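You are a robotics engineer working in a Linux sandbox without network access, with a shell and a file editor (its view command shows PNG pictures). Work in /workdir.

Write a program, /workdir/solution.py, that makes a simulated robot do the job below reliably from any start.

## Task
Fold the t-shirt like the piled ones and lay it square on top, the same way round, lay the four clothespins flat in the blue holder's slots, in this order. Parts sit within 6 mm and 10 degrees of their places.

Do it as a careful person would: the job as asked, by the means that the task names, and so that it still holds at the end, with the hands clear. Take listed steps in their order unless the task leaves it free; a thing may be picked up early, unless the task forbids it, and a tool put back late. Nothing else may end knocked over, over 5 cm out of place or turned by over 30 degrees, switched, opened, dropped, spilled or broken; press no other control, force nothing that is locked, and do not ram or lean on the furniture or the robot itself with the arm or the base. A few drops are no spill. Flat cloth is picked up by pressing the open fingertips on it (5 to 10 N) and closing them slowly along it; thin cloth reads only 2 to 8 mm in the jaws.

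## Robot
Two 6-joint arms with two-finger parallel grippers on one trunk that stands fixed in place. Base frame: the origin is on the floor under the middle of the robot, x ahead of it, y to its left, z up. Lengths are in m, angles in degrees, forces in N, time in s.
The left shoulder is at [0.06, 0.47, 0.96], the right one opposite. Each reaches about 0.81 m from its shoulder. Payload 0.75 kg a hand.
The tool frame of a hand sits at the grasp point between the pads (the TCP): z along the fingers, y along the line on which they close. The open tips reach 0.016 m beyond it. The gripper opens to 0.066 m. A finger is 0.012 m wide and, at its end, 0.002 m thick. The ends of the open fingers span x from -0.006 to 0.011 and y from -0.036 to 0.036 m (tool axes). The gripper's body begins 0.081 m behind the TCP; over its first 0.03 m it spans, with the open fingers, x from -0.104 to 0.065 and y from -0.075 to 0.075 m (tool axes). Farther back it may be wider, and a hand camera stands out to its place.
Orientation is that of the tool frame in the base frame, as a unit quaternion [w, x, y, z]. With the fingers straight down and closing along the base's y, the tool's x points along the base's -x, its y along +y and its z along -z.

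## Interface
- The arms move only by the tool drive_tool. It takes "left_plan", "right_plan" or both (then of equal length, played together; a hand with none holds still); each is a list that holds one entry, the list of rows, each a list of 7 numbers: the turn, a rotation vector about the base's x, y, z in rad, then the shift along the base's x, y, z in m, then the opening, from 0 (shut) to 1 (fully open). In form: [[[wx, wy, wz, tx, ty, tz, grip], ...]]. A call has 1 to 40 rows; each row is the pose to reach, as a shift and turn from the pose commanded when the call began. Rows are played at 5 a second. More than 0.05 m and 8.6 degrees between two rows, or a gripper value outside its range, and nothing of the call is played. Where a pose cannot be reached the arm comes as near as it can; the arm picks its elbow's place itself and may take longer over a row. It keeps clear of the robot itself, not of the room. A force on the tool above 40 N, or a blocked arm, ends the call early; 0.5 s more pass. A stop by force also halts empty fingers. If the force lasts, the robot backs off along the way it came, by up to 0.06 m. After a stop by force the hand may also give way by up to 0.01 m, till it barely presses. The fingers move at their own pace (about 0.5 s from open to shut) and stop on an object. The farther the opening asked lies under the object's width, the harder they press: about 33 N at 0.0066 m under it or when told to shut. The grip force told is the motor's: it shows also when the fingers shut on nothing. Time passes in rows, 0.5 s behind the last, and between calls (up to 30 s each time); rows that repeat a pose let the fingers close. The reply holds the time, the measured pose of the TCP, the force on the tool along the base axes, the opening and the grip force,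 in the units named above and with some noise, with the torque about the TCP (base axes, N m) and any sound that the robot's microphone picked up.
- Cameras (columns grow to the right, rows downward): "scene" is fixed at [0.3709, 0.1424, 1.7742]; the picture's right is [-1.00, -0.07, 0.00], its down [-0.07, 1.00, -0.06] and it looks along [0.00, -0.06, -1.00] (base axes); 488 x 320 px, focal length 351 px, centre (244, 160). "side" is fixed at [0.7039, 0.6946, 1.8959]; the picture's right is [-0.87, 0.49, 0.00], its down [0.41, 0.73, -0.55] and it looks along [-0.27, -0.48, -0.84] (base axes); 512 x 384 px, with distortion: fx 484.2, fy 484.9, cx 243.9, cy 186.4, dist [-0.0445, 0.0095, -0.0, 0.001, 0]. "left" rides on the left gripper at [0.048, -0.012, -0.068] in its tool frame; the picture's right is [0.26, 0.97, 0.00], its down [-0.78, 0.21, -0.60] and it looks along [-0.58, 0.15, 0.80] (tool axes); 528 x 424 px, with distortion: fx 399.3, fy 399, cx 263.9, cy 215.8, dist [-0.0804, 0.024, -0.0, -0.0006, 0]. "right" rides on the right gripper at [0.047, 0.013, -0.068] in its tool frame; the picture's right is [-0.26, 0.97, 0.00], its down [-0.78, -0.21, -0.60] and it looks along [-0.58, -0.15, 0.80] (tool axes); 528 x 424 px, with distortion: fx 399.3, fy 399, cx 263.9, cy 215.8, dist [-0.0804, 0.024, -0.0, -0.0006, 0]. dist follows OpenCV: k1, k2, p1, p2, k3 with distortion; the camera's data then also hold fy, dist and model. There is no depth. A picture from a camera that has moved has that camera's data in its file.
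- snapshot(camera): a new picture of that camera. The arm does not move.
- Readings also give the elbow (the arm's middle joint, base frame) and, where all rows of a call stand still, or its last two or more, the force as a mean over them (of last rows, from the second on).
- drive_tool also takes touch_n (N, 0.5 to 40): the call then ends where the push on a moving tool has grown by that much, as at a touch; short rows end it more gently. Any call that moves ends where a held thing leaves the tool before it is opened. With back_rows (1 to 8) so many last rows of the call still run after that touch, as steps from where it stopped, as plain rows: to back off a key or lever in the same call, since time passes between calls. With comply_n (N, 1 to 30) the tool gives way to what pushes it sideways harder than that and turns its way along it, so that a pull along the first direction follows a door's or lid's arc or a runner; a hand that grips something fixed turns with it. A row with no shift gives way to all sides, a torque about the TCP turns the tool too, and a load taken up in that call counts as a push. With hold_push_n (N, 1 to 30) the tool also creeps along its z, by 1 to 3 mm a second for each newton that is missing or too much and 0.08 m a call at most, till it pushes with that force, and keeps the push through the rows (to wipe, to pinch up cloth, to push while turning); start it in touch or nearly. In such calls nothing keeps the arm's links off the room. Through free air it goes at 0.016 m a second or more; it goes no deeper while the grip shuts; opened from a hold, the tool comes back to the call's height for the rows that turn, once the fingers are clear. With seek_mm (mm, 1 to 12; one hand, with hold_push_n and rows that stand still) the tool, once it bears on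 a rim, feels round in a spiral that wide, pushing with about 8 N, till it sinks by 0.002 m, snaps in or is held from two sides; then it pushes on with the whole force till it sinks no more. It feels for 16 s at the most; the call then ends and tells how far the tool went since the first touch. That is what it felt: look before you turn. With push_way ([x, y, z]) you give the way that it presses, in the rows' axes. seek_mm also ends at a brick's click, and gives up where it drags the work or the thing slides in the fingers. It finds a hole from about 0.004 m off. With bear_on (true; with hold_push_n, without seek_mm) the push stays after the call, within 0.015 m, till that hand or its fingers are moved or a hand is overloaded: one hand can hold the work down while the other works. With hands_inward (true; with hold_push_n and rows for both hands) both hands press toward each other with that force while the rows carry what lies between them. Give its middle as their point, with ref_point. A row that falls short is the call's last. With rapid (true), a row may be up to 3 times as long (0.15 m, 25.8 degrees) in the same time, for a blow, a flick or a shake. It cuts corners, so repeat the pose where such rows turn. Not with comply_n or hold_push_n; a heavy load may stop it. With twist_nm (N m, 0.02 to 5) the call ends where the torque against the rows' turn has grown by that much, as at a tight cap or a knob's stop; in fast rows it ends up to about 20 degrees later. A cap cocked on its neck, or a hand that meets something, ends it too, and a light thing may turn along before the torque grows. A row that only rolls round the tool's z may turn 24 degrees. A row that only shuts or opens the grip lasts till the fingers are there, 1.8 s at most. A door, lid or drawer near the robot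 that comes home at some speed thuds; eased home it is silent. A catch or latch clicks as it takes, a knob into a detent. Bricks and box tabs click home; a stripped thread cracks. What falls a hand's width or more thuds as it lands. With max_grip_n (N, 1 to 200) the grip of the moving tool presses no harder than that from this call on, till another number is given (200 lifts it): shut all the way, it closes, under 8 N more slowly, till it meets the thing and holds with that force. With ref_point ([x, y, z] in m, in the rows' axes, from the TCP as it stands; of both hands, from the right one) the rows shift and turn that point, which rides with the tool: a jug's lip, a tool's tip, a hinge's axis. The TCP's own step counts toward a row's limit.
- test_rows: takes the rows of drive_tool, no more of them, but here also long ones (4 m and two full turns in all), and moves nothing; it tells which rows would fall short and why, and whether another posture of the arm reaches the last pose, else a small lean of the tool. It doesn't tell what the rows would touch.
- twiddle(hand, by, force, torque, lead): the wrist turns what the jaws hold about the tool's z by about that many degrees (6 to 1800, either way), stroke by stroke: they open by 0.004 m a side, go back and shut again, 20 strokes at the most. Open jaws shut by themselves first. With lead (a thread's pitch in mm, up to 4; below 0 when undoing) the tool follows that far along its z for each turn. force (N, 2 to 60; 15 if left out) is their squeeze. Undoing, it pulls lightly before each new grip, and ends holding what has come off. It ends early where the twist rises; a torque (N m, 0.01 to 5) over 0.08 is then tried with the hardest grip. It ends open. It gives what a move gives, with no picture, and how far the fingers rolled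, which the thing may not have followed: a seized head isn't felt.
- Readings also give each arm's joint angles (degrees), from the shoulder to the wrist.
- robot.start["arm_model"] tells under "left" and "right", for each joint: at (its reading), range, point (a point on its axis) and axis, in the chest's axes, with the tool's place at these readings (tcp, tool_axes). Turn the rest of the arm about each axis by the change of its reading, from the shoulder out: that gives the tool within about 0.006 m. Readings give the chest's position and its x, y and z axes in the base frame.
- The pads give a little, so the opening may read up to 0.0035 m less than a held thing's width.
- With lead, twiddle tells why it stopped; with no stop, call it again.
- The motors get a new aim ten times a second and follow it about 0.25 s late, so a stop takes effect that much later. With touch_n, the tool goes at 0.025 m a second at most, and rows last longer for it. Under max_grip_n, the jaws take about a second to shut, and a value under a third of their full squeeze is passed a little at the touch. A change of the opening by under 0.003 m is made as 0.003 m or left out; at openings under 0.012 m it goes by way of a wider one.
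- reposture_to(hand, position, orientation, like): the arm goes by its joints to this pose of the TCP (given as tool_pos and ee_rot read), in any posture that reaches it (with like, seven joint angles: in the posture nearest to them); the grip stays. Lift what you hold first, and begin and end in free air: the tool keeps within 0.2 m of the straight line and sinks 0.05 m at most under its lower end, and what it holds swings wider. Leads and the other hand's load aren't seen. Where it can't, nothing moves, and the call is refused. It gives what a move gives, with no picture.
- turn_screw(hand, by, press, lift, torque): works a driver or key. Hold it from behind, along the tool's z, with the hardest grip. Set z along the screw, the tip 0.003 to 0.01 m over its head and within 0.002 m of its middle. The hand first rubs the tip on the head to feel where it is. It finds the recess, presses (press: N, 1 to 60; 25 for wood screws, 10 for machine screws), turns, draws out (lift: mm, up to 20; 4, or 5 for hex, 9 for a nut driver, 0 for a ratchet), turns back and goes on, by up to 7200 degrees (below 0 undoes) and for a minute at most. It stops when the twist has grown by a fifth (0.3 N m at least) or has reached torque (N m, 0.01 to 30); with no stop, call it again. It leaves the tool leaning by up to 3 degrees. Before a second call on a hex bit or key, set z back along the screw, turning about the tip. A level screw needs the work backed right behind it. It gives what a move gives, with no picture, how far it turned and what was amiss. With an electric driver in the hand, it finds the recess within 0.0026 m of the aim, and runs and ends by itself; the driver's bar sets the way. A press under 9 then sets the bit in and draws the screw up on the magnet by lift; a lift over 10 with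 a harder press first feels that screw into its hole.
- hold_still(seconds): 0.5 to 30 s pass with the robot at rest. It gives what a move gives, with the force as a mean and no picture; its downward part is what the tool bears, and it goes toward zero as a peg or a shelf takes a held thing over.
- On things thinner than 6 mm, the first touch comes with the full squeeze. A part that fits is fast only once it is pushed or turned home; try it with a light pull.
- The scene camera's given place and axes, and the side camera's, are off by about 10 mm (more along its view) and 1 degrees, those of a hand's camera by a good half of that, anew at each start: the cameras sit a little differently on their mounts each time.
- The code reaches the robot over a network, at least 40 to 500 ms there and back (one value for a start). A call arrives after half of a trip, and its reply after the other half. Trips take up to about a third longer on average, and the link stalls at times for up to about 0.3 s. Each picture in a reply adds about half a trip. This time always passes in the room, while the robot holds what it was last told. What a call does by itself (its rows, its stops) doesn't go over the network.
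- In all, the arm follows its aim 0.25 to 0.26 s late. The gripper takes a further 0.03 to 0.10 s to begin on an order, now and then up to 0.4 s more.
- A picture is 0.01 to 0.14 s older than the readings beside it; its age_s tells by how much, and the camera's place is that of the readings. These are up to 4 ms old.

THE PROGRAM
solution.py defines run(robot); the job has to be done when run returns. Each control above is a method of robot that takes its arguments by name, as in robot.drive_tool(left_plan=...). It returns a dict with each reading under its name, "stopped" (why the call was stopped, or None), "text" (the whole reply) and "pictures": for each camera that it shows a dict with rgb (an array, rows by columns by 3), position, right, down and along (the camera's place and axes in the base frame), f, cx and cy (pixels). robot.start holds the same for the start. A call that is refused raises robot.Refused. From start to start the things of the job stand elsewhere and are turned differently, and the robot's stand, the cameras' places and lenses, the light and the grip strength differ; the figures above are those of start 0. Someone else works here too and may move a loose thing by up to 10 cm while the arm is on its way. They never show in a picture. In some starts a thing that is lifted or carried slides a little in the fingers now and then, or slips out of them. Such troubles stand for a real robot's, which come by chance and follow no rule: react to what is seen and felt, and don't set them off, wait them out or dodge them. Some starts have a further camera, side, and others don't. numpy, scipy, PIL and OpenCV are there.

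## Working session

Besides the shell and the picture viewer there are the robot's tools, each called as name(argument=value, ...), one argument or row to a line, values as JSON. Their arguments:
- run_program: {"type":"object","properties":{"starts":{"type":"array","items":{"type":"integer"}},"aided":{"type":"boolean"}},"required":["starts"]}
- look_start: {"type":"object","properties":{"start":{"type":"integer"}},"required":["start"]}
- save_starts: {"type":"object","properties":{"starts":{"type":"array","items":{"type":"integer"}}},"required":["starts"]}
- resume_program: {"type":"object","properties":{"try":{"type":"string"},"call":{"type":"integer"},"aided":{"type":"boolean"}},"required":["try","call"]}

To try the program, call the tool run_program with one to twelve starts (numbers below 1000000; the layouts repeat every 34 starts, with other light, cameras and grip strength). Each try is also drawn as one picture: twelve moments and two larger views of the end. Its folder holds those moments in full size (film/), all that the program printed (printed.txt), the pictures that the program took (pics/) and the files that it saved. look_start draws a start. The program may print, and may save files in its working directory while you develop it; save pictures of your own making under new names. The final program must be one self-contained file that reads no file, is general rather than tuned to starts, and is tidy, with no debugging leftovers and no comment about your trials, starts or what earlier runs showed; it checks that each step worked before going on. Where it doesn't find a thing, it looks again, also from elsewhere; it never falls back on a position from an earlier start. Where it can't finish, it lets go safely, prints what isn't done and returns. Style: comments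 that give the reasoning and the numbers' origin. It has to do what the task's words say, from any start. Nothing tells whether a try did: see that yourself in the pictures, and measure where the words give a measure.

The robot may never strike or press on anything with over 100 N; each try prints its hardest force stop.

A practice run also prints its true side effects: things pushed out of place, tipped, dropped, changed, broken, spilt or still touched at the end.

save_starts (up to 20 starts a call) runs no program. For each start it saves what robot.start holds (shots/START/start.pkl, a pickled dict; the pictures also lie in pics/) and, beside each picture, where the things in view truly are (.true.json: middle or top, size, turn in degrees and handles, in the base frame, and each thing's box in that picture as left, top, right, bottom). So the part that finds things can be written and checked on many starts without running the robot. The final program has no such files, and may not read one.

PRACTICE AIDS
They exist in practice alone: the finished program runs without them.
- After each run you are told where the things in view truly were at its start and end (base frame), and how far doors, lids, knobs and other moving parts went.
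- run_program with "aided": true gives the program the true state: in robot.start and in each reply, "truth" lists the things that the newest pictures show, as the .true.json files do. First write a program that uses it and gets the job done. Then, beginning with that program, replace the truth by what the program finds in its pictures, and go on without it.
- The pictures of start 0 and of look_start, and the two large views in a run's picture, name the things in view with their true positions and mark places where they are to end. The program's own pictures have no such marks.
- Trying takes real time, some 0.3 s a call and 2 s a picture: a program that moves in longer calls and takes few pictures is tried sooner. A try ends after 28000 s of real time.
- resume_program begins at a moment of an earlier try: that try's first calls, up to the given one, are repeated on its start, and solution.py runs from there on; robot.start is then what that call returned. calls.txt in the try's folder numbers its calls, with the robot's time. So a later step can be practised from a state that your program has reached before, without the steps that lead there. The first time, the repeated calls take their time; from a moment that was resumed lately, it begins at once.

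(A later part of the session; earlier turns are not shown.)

run_program(
  starts=[4,8,9,18,24,25,41,47,49,55,56,57],
  aided=true,
)

```text
start 4: the program ran to its end; ended at 499 s after 262 calls; force stops 0; side effects: none; picture: runs/025_start4/film.png
truly, at the start (base frame, m): orange t-shirt middle [0.58, 0.223, 0.742], its own corners (two of the hem, then the upper outer ends) [[0.338, 0.072, 0.742], [0.36, 0.404, 0.742], [0.711, 0.467, 0.743], [0.678, -0.037, 0.743]], the middle of its top edge [0.782, 0.209, 0.742], 100% lying open; blue holder middle [0.375, -0.303, 0.746], turned -95.0 degrees; clothespin middle [0.343, -0.095, 0.748], turned 103.0 degrees; clothespin middle [0.403, -0.045, 0.748], turned -66.0 degrees; clothespin middle [0.42, -0.161, 0.748], turned -99.0 degrees; clothespin middle [0.466, -0.215, 0.748], turned -87.0 degrees; folded orange t-shirt middle [0.614, -0.224, 0.771], turned -90.0 degrees; folded orange t-shirt middle [0.624, -0.221, 0.75], turned -92.0 degrees
truly, at the end (base frame, m): orange t-shirt middle [0.58, 0.223, 0.742], its own corners (two of the hem, then the upper outer ends) [[0.338, 0.072, 0.742], [0.36, 0.404, 0.742], [0.711, 0.467, 0.743], [0.678, -0.037, 0.743]], the middle of its top edge [0.782, 0.209, 0.742], 100% lying open; blue holder middle [0.375, -0.303, 0.746], turned -96.0 degrees; clothespin middle [0.343, -0.095, 0.748], turned 103.0 degrees; clothespin middle [0.374, -0.319, 0.754], turned 174.0 degrees; clothespin middle [0.37, -0.352, 0.754], turned 174.0 degrees; clothespin middle [0.379, -0.288, 0.754], turned 175.0 degrees; mustard pot middle [0.397, 0.579, 0.757], turned 90.0 degrees; pepper pot middle [0.357, 0.634, 0.768], turned 90.0 degrees; salt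 pot middle [0.432, 0.634, 0.768], turned 90.0 degrees; egg spoon middle [0.395, 0.685, 0.748], turned -88.0 degrees; egg spoon middle [0.395, 0.734, 0.748], turned -92.0 degrees; egg cup middle [0.359, 0.797, 0.758], turned 90.0 degrees; egg cup middle [0.431, 0.797, 0.758], turned 90.0 degrees
ERR Unfinished('the holder was not found')

start 8: the program ran to its end; ended at 478 s after 240 calls; force stops 0; side effects: none; picture: runs/025_start8/film.png
truly, at the start (base frame, m): orange t-shirt middle [0.529, 0.226, 0.742], its own corners (two of the hem, then the upper outer ends) [[0.289, 0.071, 0.742], [0.306, 0.404, 0.742], [0.656, 0.472, 0.743], [0.631, -0.032, 0.743]], the middle of its top edge [0.732, 0.216, 0.742], 100% lying open; blue holder middle [0.374, -0.328, 0.746], turned 3.0 degrees; clothespin middle [0.285, -0.097, 0.748], turned -122.0 degrees; clothespin middle [0.346, -0.082, 0.748], turned -99.0 degrees; clothespin middle [0.37, -0.189, 0.748], turned 106.0 degrees; clothespin middle [0.428, -0.154, 0.748], turned -96.0 degrees; folded orange t-shirt middle [0.666, -0.239, 0.771], turned -80.0 degrees; folded orange t-shirt middle [0.677, -0.228, 0.75], turned -83.0 degrees
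truly, at the end (base frame, m): orange t-shirt middle [0.529, 0.226, 0.742], its own corners (two of the hem, then the upper outer ends) [[0.289, 0.071, 0.742], [0.306, 0.404, 0.742], [0.656, 0.472, 0.743], [0.631, -0.032, 0.743]], the middle of its top edge [0.732, 0.216, 0.742], 100% lying open; blue holder middle [0.375, -0.327, 0.746], turned 3.0 degrees; clothespin middle [0.392, -0.328, 0.754], turned -87.0 degrees; clothespin middle [0.424, -0.324, 0.754], turned -87.0 degrees; clothespin middle [0.359, -0.326, 0.754], turned 93.0 degrees; clothespin middle [0.327, -0.329, 0.754], turned -89.0 degrees; mustard pot middle [0.347, 0.579, 0.757], turned 90.0 degrees; pepper pot middle [0.307, 0.634, 0.768], turned 90.0 degrees; salt pot middle [0.382, 0.634, 0.768], turned 90.0 degrees; egg spoon middle [0.344, 0.686, 0.748], turned -88.0 degrees; egg spoon middle [0.344, 0.734, 0.748], turned -92.0 degrees
ERR Unfinished('the holder was not found')

start 9: the program ran to its end; ended at 441 s after 304 calls; force stops 0; side effects: none; picture: runs/025_start9/film.png
truly, at the start (base frame, m): orange t-shirt middle [0.452, 0.281, 0.742], its own corners (two of the hem, then the upper outer ends) [[0.214, 0.124, 0.742], [0.228, 0.457, 0.742], [0.577, 0.528, 0.743], [0.556, 0.024, 0.743]], the middle of its top edge [0.655, 0.273, 0.742], 100% lying open; blue holder middle [0.286, -0.257, 0.746], turned -179.0 degrees; clothespin middle [0.271, 0.03, 0.748], turned 84.0 degrees; clothespin middle [0.253, -0.106, 0.748], turned -101.0 degrees; clothespin middle [0.33, -0.106, 0.748], turned 127.0 degrees; clothespin middle [0.439, 0.002, 0.748], turned 161.0 degrees; folded orange t-shirt middle [0.508, -0.198, 0.771], turned -87.0 degrees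; folded orange t-shirt middle [0.519, -0.192, 0.75], turned -89.0 degrees
truly, at the end (base frame, m): orange t-shirt middle [0.452, 0.281, 0.742], its own corners (two of the hem, then the upper outer ends) [[0.214, 0.124, 0.742], [0.228, 0.457, 0.742], [0.577, 0.528, 0.743], [0.556, 0.024, 0.743]], the middle of its top edge [0.655, 0.273, 0.742], 100% lying open; blue holder middle [0.286, -0.257, 0.746], turned -179.0 degrees; clothespin middle [0.27, -0.031, 0.748], turned 0.0 degrees; clothespin middle [0.221, -0.164, 0.748], turned -111.0 degrees; clothespin middle [0.296, -0.102, 0.748], turned 90.0 degrees; clothespin middle [0.439, 0.002, 0.748], turned 161.0 degrees; folded orange t-shirt middle [0.508, -0.198, 0.771], turned -87.0 degrees; folded orange t-shirt middle [0.519, -0.192, 0.75], turned -89.0 degrees; mustard pot middle [0.297, 0.629, 0.757], turned 90.0 degrees
ERR Unfinished("not all clothespins lie in the holder's slots")

start 18: the program ran to its end; ended at 457 s after 260 calls; force stops 0; side effects: none; picture: runs/025_start18/film.png
truly, at the start (base frame, m): orange t-shirt middle [0.47, 0.326, 0.742], its own corners (two of the hem, then the upper outer ends) [[0.23, 0.172, 0.742], [0.248, 0.505, 0.742], [0.599, 0.571, 0.743], [0.571, 0.068, 0.743]], the middle of its top edge [0.672, 0.315, 0.742], 100% lying open; blue holder middle [0.283, -0.195, 0.746], turned -92.0 degrees; clothespin middle [0.401, -0.199, 0.748], turned -113.0 degrees; clothespin middle [0.281, 0.02, 0.748], turned -68.0 degrees; clothespin middle [0.348, -0.021, 0.748], turned 95.0 degrees; clothespin middle [0.399, 0.018, 0.748], turned -74.0 degrees; folded orange t-shirt middle [0.584, -0.099, 0.771], turned -115.0 degrees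; folded orange t-shirt middle [0.593, -0.094, 0.75], turned -117.0 degrees
truly, at the end (base frame, m): orange t-shirt middle [0.47, 0.326, 0.742], its own corners (two of the hem, then the upper outer ends) [[0.23, 0.172, 0.742], [0.248, 0.505, 0.742], [0.599, 0.571, 0.743], [0.571, 0.068, 0.743]], the middle of its top edge [0.672, 0.315, 0.742], 100% lying open; blue holder middle [0.283, -0.195, 0.746], turned -92.0 degrees; clothespin middle [0.281, -0.243, 0.754], turned 178.0 degrees; clothespin middle [0.285, -0.145, 0.754], turned 177.0 degrees; clothespin middle [0.284, -0.179, 0.754], turned -3.0 degrees; clothespin middle [0.284, -0.21, 0.754], turned 179.0 degrees; mustard pot middle [0.297, 0.679, 0.757], turned 90.0 degrees
ERR Unfinished('the holder was not found')

start 24: the program ran to its end; ended at 518 s after 285 calls; force stops 0; side effects: none; picture: runs/025_start24/film.png
truly, at the start (base frame, m): orange t-shirt middle [0.503, 0.28, 0.742], its own corners (two of the hem, then the upper outer ends) [[0.286, 0.094, 0.742], [0.258, 0.426, 0.742], [0.596, 0.541, 0.743], [0.639, 0.038, 0.743]], the middle of its top edge [0.705, 0.297, 0.742], 100% lying open; blue holder middle [0.308, -0.233, 0.746], turned 22.0 degrees; clothespin middle [0.234, -0.026, 0.748], turned 75.0 degrees; clothespin middle [0.293, -0.071, 0.748], turned -89.0 degrees; clothespin middle [0.37, -0.014, 0.748], turned 102.0 degrees; clothespin middle [0.503, -0.037, 0.748], turned 16.0 degrees; folded orange t-shirt middle [0.527, -0.201, 0.771], turned -86.0 degrees; folded orange t-shirt middle [0.54, -0.195, 0.75], turned -88.0 degrees
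truly, at the end (base frame, m): orange t-shirt middle [0.503, 0.28, 0.742], its own corners (two of the hem, then the upper outer ends) [[0.286, 0.094, 0.742], [0.258, 0.426, 0.742], [0.596, 0.541, 0.743], [0.639, 0.038, 0.743]], the middle of its top edge [0.705, 0.297, 0.742], 100% lying open; blue holder middle [0.308, -0.233, 0.746], turned 22.0 degrees; clothespin middle [0.32, -0.228, 0.754], turned 114.0 degrees; clothespin middle [0.293, -0.241, 0.754], turned -70.0 degrees; clothespin middle [0.265, -0.251, 0.754], turned 111.0 degrees; clothespin middle [0.355, -0.215, 0.754], turned 110.0 degrees; mustard pot middle [0.297, 0.629, 0.757], turned 90.0 degrees
ERR Unfinished('the holder was not found')

start 25: the program ran to its end; ended at 489 s after 257 calls; force stops 0; side effects: none; picture: runs/025_start25/film.png
truly, at the start (base frame, m): orange t-shirt middle [0.518, 0.201, 0.742], its own corners (two of the hem, then the upper outer ends) [[0.287, 0.034, 0.742], [0.286, 0.367, 0.742], [0.633, 0.453, 0.743], [0.633, -0.052, 0.743]], the middle of its top edge [0.721, 0.201, 0.742], 100% lying open; blue holder middle [0.36, -0.295, 0.746], turned -93.0 degrees; clothespin middle [0.31, -0.116, 0.748], turned 73.0 degrees; clothespin middle [0.357, -0.111, 0.748], turned -92.0 degrees; clothespin middle [0.467, -0.176, 0.748], turned 113.0 degrees; clothespin middle [0.398, -0.019, 0.748], turned -155.0 degrees; folded orange t-shirt middle [0.655, -0.235, 0.771], turned -89.0 degrees; folded orange t-shirt middle [0.665, -0.231, 0.75], turned -92.0 degrees
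truly, at the end (base frame, m): orange t-shirt middle [0.518, 0.201, 0.742], its own corners (two of the hem, then the upper outer ends) [[0.287, 0.034, 0.742], [0.286, 0.367, 0.742], [0.633, 0.453, 0.743], [0.633, -0.052, 0.743]], the middle of its top edge [0.721, 0.201, 0.742], 100% lying open; blue holder middle [0.36, -0.295, 0.746], turned -93.0 degrees; clothespin middle [0.362, -0.279, 0.754], turned -4.0 degrees; clothespin middle [0.364, -0.247, 0.754], turned 176.0 degrees; clothespin middle [0.356, -0.342, 0.754], turned -4.0 degrees; clothespin middle [0.36, -0.309, 0.754], turned 175.0 degrees; mustard pot middle [0.347, 0.579, 0.757], turned 90.0 degrees; pepper pot middle [0.307, 0.634, 0.768], turned 90.0 degrees; salt pot middle [0.382, 0.634, 0.768], turned 90.0 degrees; egg spoon middle [0.344, 0.686, 0.748], turned -88.0 degrees
ERR Unfinished('the holder was not found')

start 41: the program ran to its end; ended at 415 s after 238 calls; force stops 0; side effects: none; picture: runs/025_start41/film.png
truly, at the start (base frame, m): orange t-shirt middle [0.591, 0.225, 0.742], its own corners (two of the hem, then the upper outer ends) [[0.344, 0.081, 0.742], [0.377, 0.413, 0.742], [0.73, 0.465, 0.743], [0.681, -0.038, 0.743]], the middle of its top edge [0.793, 0.205, 0.742], 100% lying open; blue holder middle [0.397, -0.291, 0.746], turned -90.0 degrees; clothespin middle [0.339, -0.139, 0.748], turned -91.0 degrees; clothespin middle [0.411, -0.025, 0.748], turned -121.0 degrees; clothespin middle [0.502, -0.282, 0.748], turned -96.0 degrees; clothespin middle [0.492, -0.131, 0.748], turned -128.0 degrees; folded orange t-shirt middle [0.733, -0.201, 0.771], turned -84.0 degrees
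truly, at the end (base frame, m): orange t-shirt middle [0.591, 0.225, 0.742], its own corners (two of the hem, then the upper outer ends) [[0.344, 0.081, 0.742], [0.377, 0.413, 0.742], [0.73, 0.465, 0.743], [0.681, -0.038, 0.743]], the middle of its top edge [0.793, 0.205, 0.742], 100% lying open; blue holder middle [0.397, -0.291, 0.746], turned -90.0 degrees; clothespin middle [0.397, -0.277, 0.754], turned 180.0 degrees; clothespin middle [0.396, -0.342, 0.754], turned -180.0 degrees; clothespin middle [0.399, -0.243, 0.754], turned 180.0 degrees; clothespin middle [0.397, -0.307, 0.754], turned 180.0 degrees; mustard pot middle [0.397, 0.579, 0.757], turned 90.0 degrees; pepper pot middle [0.357, 0.634, 0.768], turned 90.0 degrees; salt pot middle [0.432, 0.634, 0.768], turned 90.0 degrees
ERR Unfinished('the holder was not found')

start 47: the program ran to its end; ended at 506 s after 280 calls; force stops 0; side effects: none; picture: runs/025_start47/film.png
truly, at the start (base frame, m): orange t-shirt middle [0.523, 0.34, 0.742], its own corners (two of the hem, then the upper outer ends) [[0.304, 0.157, 0.742], [0.28, 0.489, 0.742], [0.619, 0.601, 0.743], [0.656, 0.097, 0.743]], the middle of its top edge [0.725, 0.355, 0.742], 100% lying open; blue holder middle [0.386, -0.207, 0.746], turned -80.0 degrees; clothespin middle [0.309, -0.103, 0.748], turned 175.0 degrees; clothespin middle [0.34, -0.002, 0.748], turned -93.0 degrees; clothespin middle [0.39, -0.031, 0.748], turned 102.0 degrees; clothespin middle [0.412, 0.081, 0.748], turned 58.0 degrees; folded orange t-shirt middle [0.621, -0.103, 0.771], turned -95.0 degrees; folded orange t-shirt middle [0.631, -0.105, 0.75], turned -98.0 degrees
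truly, at the end (base frame, m): orange t-shirt middle [0.523, 0.34, 0.742], its own corners (two of the hem, then the upper outer ends) [[0.304, 0.157, 0.742], [0.28, 0.489, 0.742], [0.619, 0.601, 0.743], [0.656, 0.097, 0.743]], the middle of its top edge [0.725, 0.355, 0.742], 100% lying open; blue holder middle [0.386, -0.207, 0.746], turned -80.0 degrees; clothespin middle [0.379, -0.16, 0.754], turned -170.0 degrees; clothespin middle [0.395, -0.254, 0.754], turned -170.0 degrees; clothespin middle [0.385, -0.191, 0.754], turned 10.0 degrees; clothespin middle [0.39, -0.224, 0.754], turned 10.0 degrees; mustard pot middle [0.347, 0.679, 0.757], turned 90.0 degrees; pepper pot middle [0.307, 0.734, 0.768], turned 90.0 degrees; salt pot middle [0.382, 0.734, 0.768], turned 90.0 degrees; egg spoon middle [0.345, 0.785, 0.748], turned -88.0 degrees
ERR Unfinished('the holder was not found')

start 49: the program ran to its end; ended at 459 s after 266 calls; force stops 0; side effects: none; picture: runs/025_start49/film.png
truly, at the start (base frame, m): orange t-shirt middle [0.549, 0.295, 0.742], its own corners (two of the hem, then the upper outer ends) [[0.315, 0.132, 0.742], [0.32, 0.465, 0.742], [0.667, 0.546, 0.743], [0.66, 0.041, 0.743]], the middle of its top edge [0.752, 0.292, 0.742], 100% lying open; blue holder middle [0.437, -0.204, 0.746], turned -100.0 degrees; clothespin middle [0.342, 0.063, 0.748], turned 102.0 degrees; clothespin middle [0.394, -0.045, 0.748], turned 105.0 degrees; clothespin middle [0.437, -0.048, 0.748], turned 88.0 degrees; clothespin middle [0.527, 0.018, 0.748], turned -104.0 degrees; folded orange t-shirt middle [0.699, -0.095, 0.771], turned -96.0 degrees
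truly, at the end (base frame, m): orange t-shirt middle [0.549, 0.295, 0.742], its own corners (two of the hem, then the upper outer ends) [[0.315, 0.132, 0.742], [0.32, 0.465, 0.742], [0.667, 0.546, 0.743], [0.66, 0.041, 0.743]], the middle of its top edge [0.752, 0.292, 0.742], 100% lying open; blue holder middle [0.438, -0.201, 0.746], turned -100.0 degrees; clothespin middle [0.43, -0.246, 0.754], turned -9.0 degrees; clothespin middle [0.44, -0.184, 0.754], turned -10.0 degrees; clothespin middle [0.437, -0.048, 0.748], turned 88.0 degrees; clothespin middle [0.433, -0.217, 0.754], turned 170.0 degrees; mustard pot middle [0.397, 0.679, 0.757], turned 90.0 degrees
ERR Unfinished('the holder was not found')

start 55: the program ran to its end; ended at 547 s after 283 calls; force stops 0; side effects: none; picture: runs/025_start55/film.png
truly, at the start (base frame, m): orange t-shirt middle [0.518, 0.301, 0.742], its own corners (two of the hem, then the upper outer ends) [[0.287, 0.134, 0.742], [0.287, 0.467, 0.742], [0.633, 0.553, 0.743], [0.633, 0.048, 0.743]], the middle of its top edge [0.721, 0.301, 0.742], 100% lying open; blue holder middle [0.367, -0.195, 0.746], turned 74.0 degrees; clothespin middle [0.377, 0.065, 0.748], turned 108.0 degrees; clothespin middle [0.307, -0.052, 0.748], turned -87.0 degrees; clothespin middle [0.533, 0.001, 0.748], turned 165.0 degrees; clothespin middle [0.475, -0.085, 0.748], turned -86.0 degrees; folded orange t-shirt middle [0.641, -0.164, 0.771], turned -89.0 degrees; folded orange t-shirt middle [0.651, -0.16, 0.75], turned -92.0 degrees
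truly, at the end (base frame, m): orange t-shirt middle [0.518, 0.301, 0.742], its own corners (two of the hem, then the upper outer ends) [[0.287, 0.134, 0.742], [0.287, 0.467, 0.742], [0.633, 0.553, 0.743], [0.633, 0.048, 0.743]], the middle of its top edge [0.721, 0.301, 0.742], 100% lying open; blue holder middle [0.367, -0.195, 0.746], turned 74.0 degrees; clothespin middle [0.361, -0.212, 0.754], turned -17.0 degrees; clothespin middle [0.372, -0.18, 0.754], turned 163.0 degrees; clothespin middle [0.381, -0.149, 0.754], turned 164.0 degrees; clothespin middle [0.355, -0.242, 0.754], turned 164.0 degrees; mustard pot middle [0.347, 0.679, 0.757], turned 90.0 degrees; pepper pot middle [0.307, 0.734, 0.768], turned 90.0 degrees; salt pot middle [0.382, 0.734, 0.768], turned 90.0 degrees; egg spoon middle [0.345, 0.785, 0.748], turned -88.0 degrees; egg spoon middle [0.345, 0.834, 0.748], turned -92.0 degrees
ERR Unfinished('the holder was not found')

start 56: the program ran to its end; ended at 594 s after 321 calls; force stops 0; side effects: none; picture: runs/025_start56/film.png
truly, at the start (base frame, m): orange t-shirt middle [0.628, 0.284, 0.742], its own corners (two of the hem, then the upper outer ends) [[0.398, 0.116, 0.742], [0.395, 0.449, 0.742], [0.741, 0.537, 0.743], [0.745, 0.033, 0.743]], the middle of its top edge [0.831, 0.286, 0.742], 100% lying open; blue holder middle [0.412, -0.26, 0.746], turned -82.0 degrees; clothespin middle [0.439, -0.009, 0.748], turned -18.0 degrees; clothespin middle [0.336, -0.019, 0.748], turned 60.0 degrees; clothespin middle [0.432, -0.123, 0.748], turned 104.0 degrees; clothespin middle [0.486, -0.112, 0.748], turned -107.0 degrees; folded orange t-shirt middle [0.644, -0.2, 0.771], turned -88.0 degrees
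truly, at the end (base frame, m): orange t-shirt middle [0.628, 0.284, 0.742], its own corners (two of the hem, then the upper outer ends) [[0.398, 0.116, 0.742], [0.395, 0.449, 0.742], [0.741, 0.537, 0.743], [0.745, 0.033, 0.743]], the middle of its top edge [0.831, 0.286, 0.742], 100% lying open; blue holder middle [0.413, -0.261, 0.746], turned -82.0 degrees; clothespin middle [0.408, -0.214, 0.754], turned 9.0 degrees; clothespin middle [0.419, -0.309, 0.754], turned 9.0 degrees; clothespin middle [0.412, -0.246, 0.754], turned 9.0 degrees; clothespin middle [0.415, -0.278, 0.754], turned -172.0 degrees; mustard pot middle [0.397, 0.629, 0.757], turned 90.0 degrees; pepper pot middle [0.357, 0.684, 0.768], turned 90.0 degrees; salt pot middle [0.432, 0.684, 0.768], turned 90.0 degrees; egg spoon middle [0.394, 0.736, 0.748], turned -88.0 degrees; egg spoon middle [0.394, 0.784, 0.748], turned -92.0 degrees
ERR Unfinished('the holder was not found')

start 57: the program ran to its end; ended at 398 s after 236 calls; force stops 0; side effects: none; picture: runs/025_start57/film.png
truly, at the start (base frame, m): orange t-shirt middle [0.568, 0.251, 0.742], its own corners (two of the hem, then the upper outer ends) [[0.336, 0.084, 0.742], [0.336, 0.417, 0.742], [0.683, 0.503, 0.743], [0.683, -0.002, 0.743]], the middle of its top edge [0.771, 0.251, 0.742], 100% lying open; blue holder middle [0.399, -0.245, 0.746], turned 22.0 degrees; clothespin middle [0.327, -0.073, 0.748], turned 85.0 degrees; clothespin middle [0.38, -0.065, 0.748], turned -83.0 degrees; clothespin middle [0.442, -0.002, 0.748], turned 71.0 degrees; clothespin middle [0.525, 0.024, 0.748], turned 168.0 degrees; folded orange t-shirt middle [0.65, -0.211, 0.771], turned -85.0 degrees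; folded orange t-shirt middle [0.662, -0.204, 0.75], turned -88.0 degrees
truly, at the end (base frame, m): orange t-shirt middle [0.568, 0.251, 0.742], its own corners (two of the hem, then the upper outer ends) [[0.336, 0.084, 0.742], [0.336, 0.417, 0.742], [0.683, 0.503, 0.743], [0.683, -0.002, 0.743]], the middle of its top edge [0.771, 0.251, 0.742], 100% lying open; blue holder middle [0.399, -0.245, 0.746], turned 22.0 degrees; clothespin middle [0.415, -0.239, 0.754], turned 112.0 degrees; clothespin middle [0.385, -0.25, 0.754], turned -68.0 degrees; clothespin middle [0.356, -0.263, 0.754], turned 112.0 degrees; clothespin middle [0.416, -0.032, 0.748], turned -91.0 degrees; mustard pot middle [0.397, 0.629, 0.757], turned 90.0 degrees; pepper pot middle [0.357, 0.684, 0.768], turned 90.0 degrees; salt pot middle [0.432, 0.684, 0.768], turned 90.0 degrees; egg spoon middle [0.394, 0.736, 0.748], turned -88.0 degrees; egg spoon middle [0.394, 0.784, 0.748], turned -92.0 degrees
ERR Unfinished('the holder was not found')
```

```bash
cd /workdir; ls; ls dev; wc -l dev/*.py
```

```text
build.py
chain.py
crop.py
dev
ids.json
lay.py
layouts.txt
log.txt
m.py
mock.py
mockall.sh
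mont.py
off.py
old
pics
pinstat.py
runs
shots
show.py
solution.py
start0
t.py
t2.py
base.py
cam.py
dbg.py
e1.py
e2.py
e3.py
e4.py
e5.py
f1_geom.py
f2_cam.py
f3_arm.py
f4_calib.py
f5_find.py
f6_survey.py
f7_cloth.py
f8_pins.py
kin.py
vars.py
x1.py
x2.py
x3.py
x4.py
x5.py
x6.py
x7.py
x8.py
xc.py
xd.py
xe.py
y1.py
y2.py
y3.py
y4.py
y5.py
z1.py
   114 dev/base.py
    90 dev/cam.py
    53 dev/dbg.py
    22 dev/e1.py
    53 dev/e2.py
    45 dev/e3.py
    16 dev/e4.py
    26 dev/e5.py
   141 dev/f1_geom.py
   159 dev/f2_cam.py
   242 dev/f3_arm.py
    43 dev/f4_calib.py
   144 dev/f5_find.py
    72 dev/f6_survey.py
   351 dev/f7_cloth.py
   166 dev/f8_pins.py
    17 dev/kin.py
     2 dev/vars.py
    44 dev/x1.py
    15 dev/x2.py
    81 dev/x3.py
    31 dev/x4.py
   120 dev/x5.py
   143 dev/x6.py
    39 dev/x7.py
    72 dev/x8.py
    92 dev/xc.py
    49 dev/xd.py
    70 dev/xe.py
    27 dev/y1.py
    27 dev/y2.py
    50 dev/y3.py
    48 dev/y4.py
    21 dev/y5.py
    25 dev/z1.py
  2710 total
```

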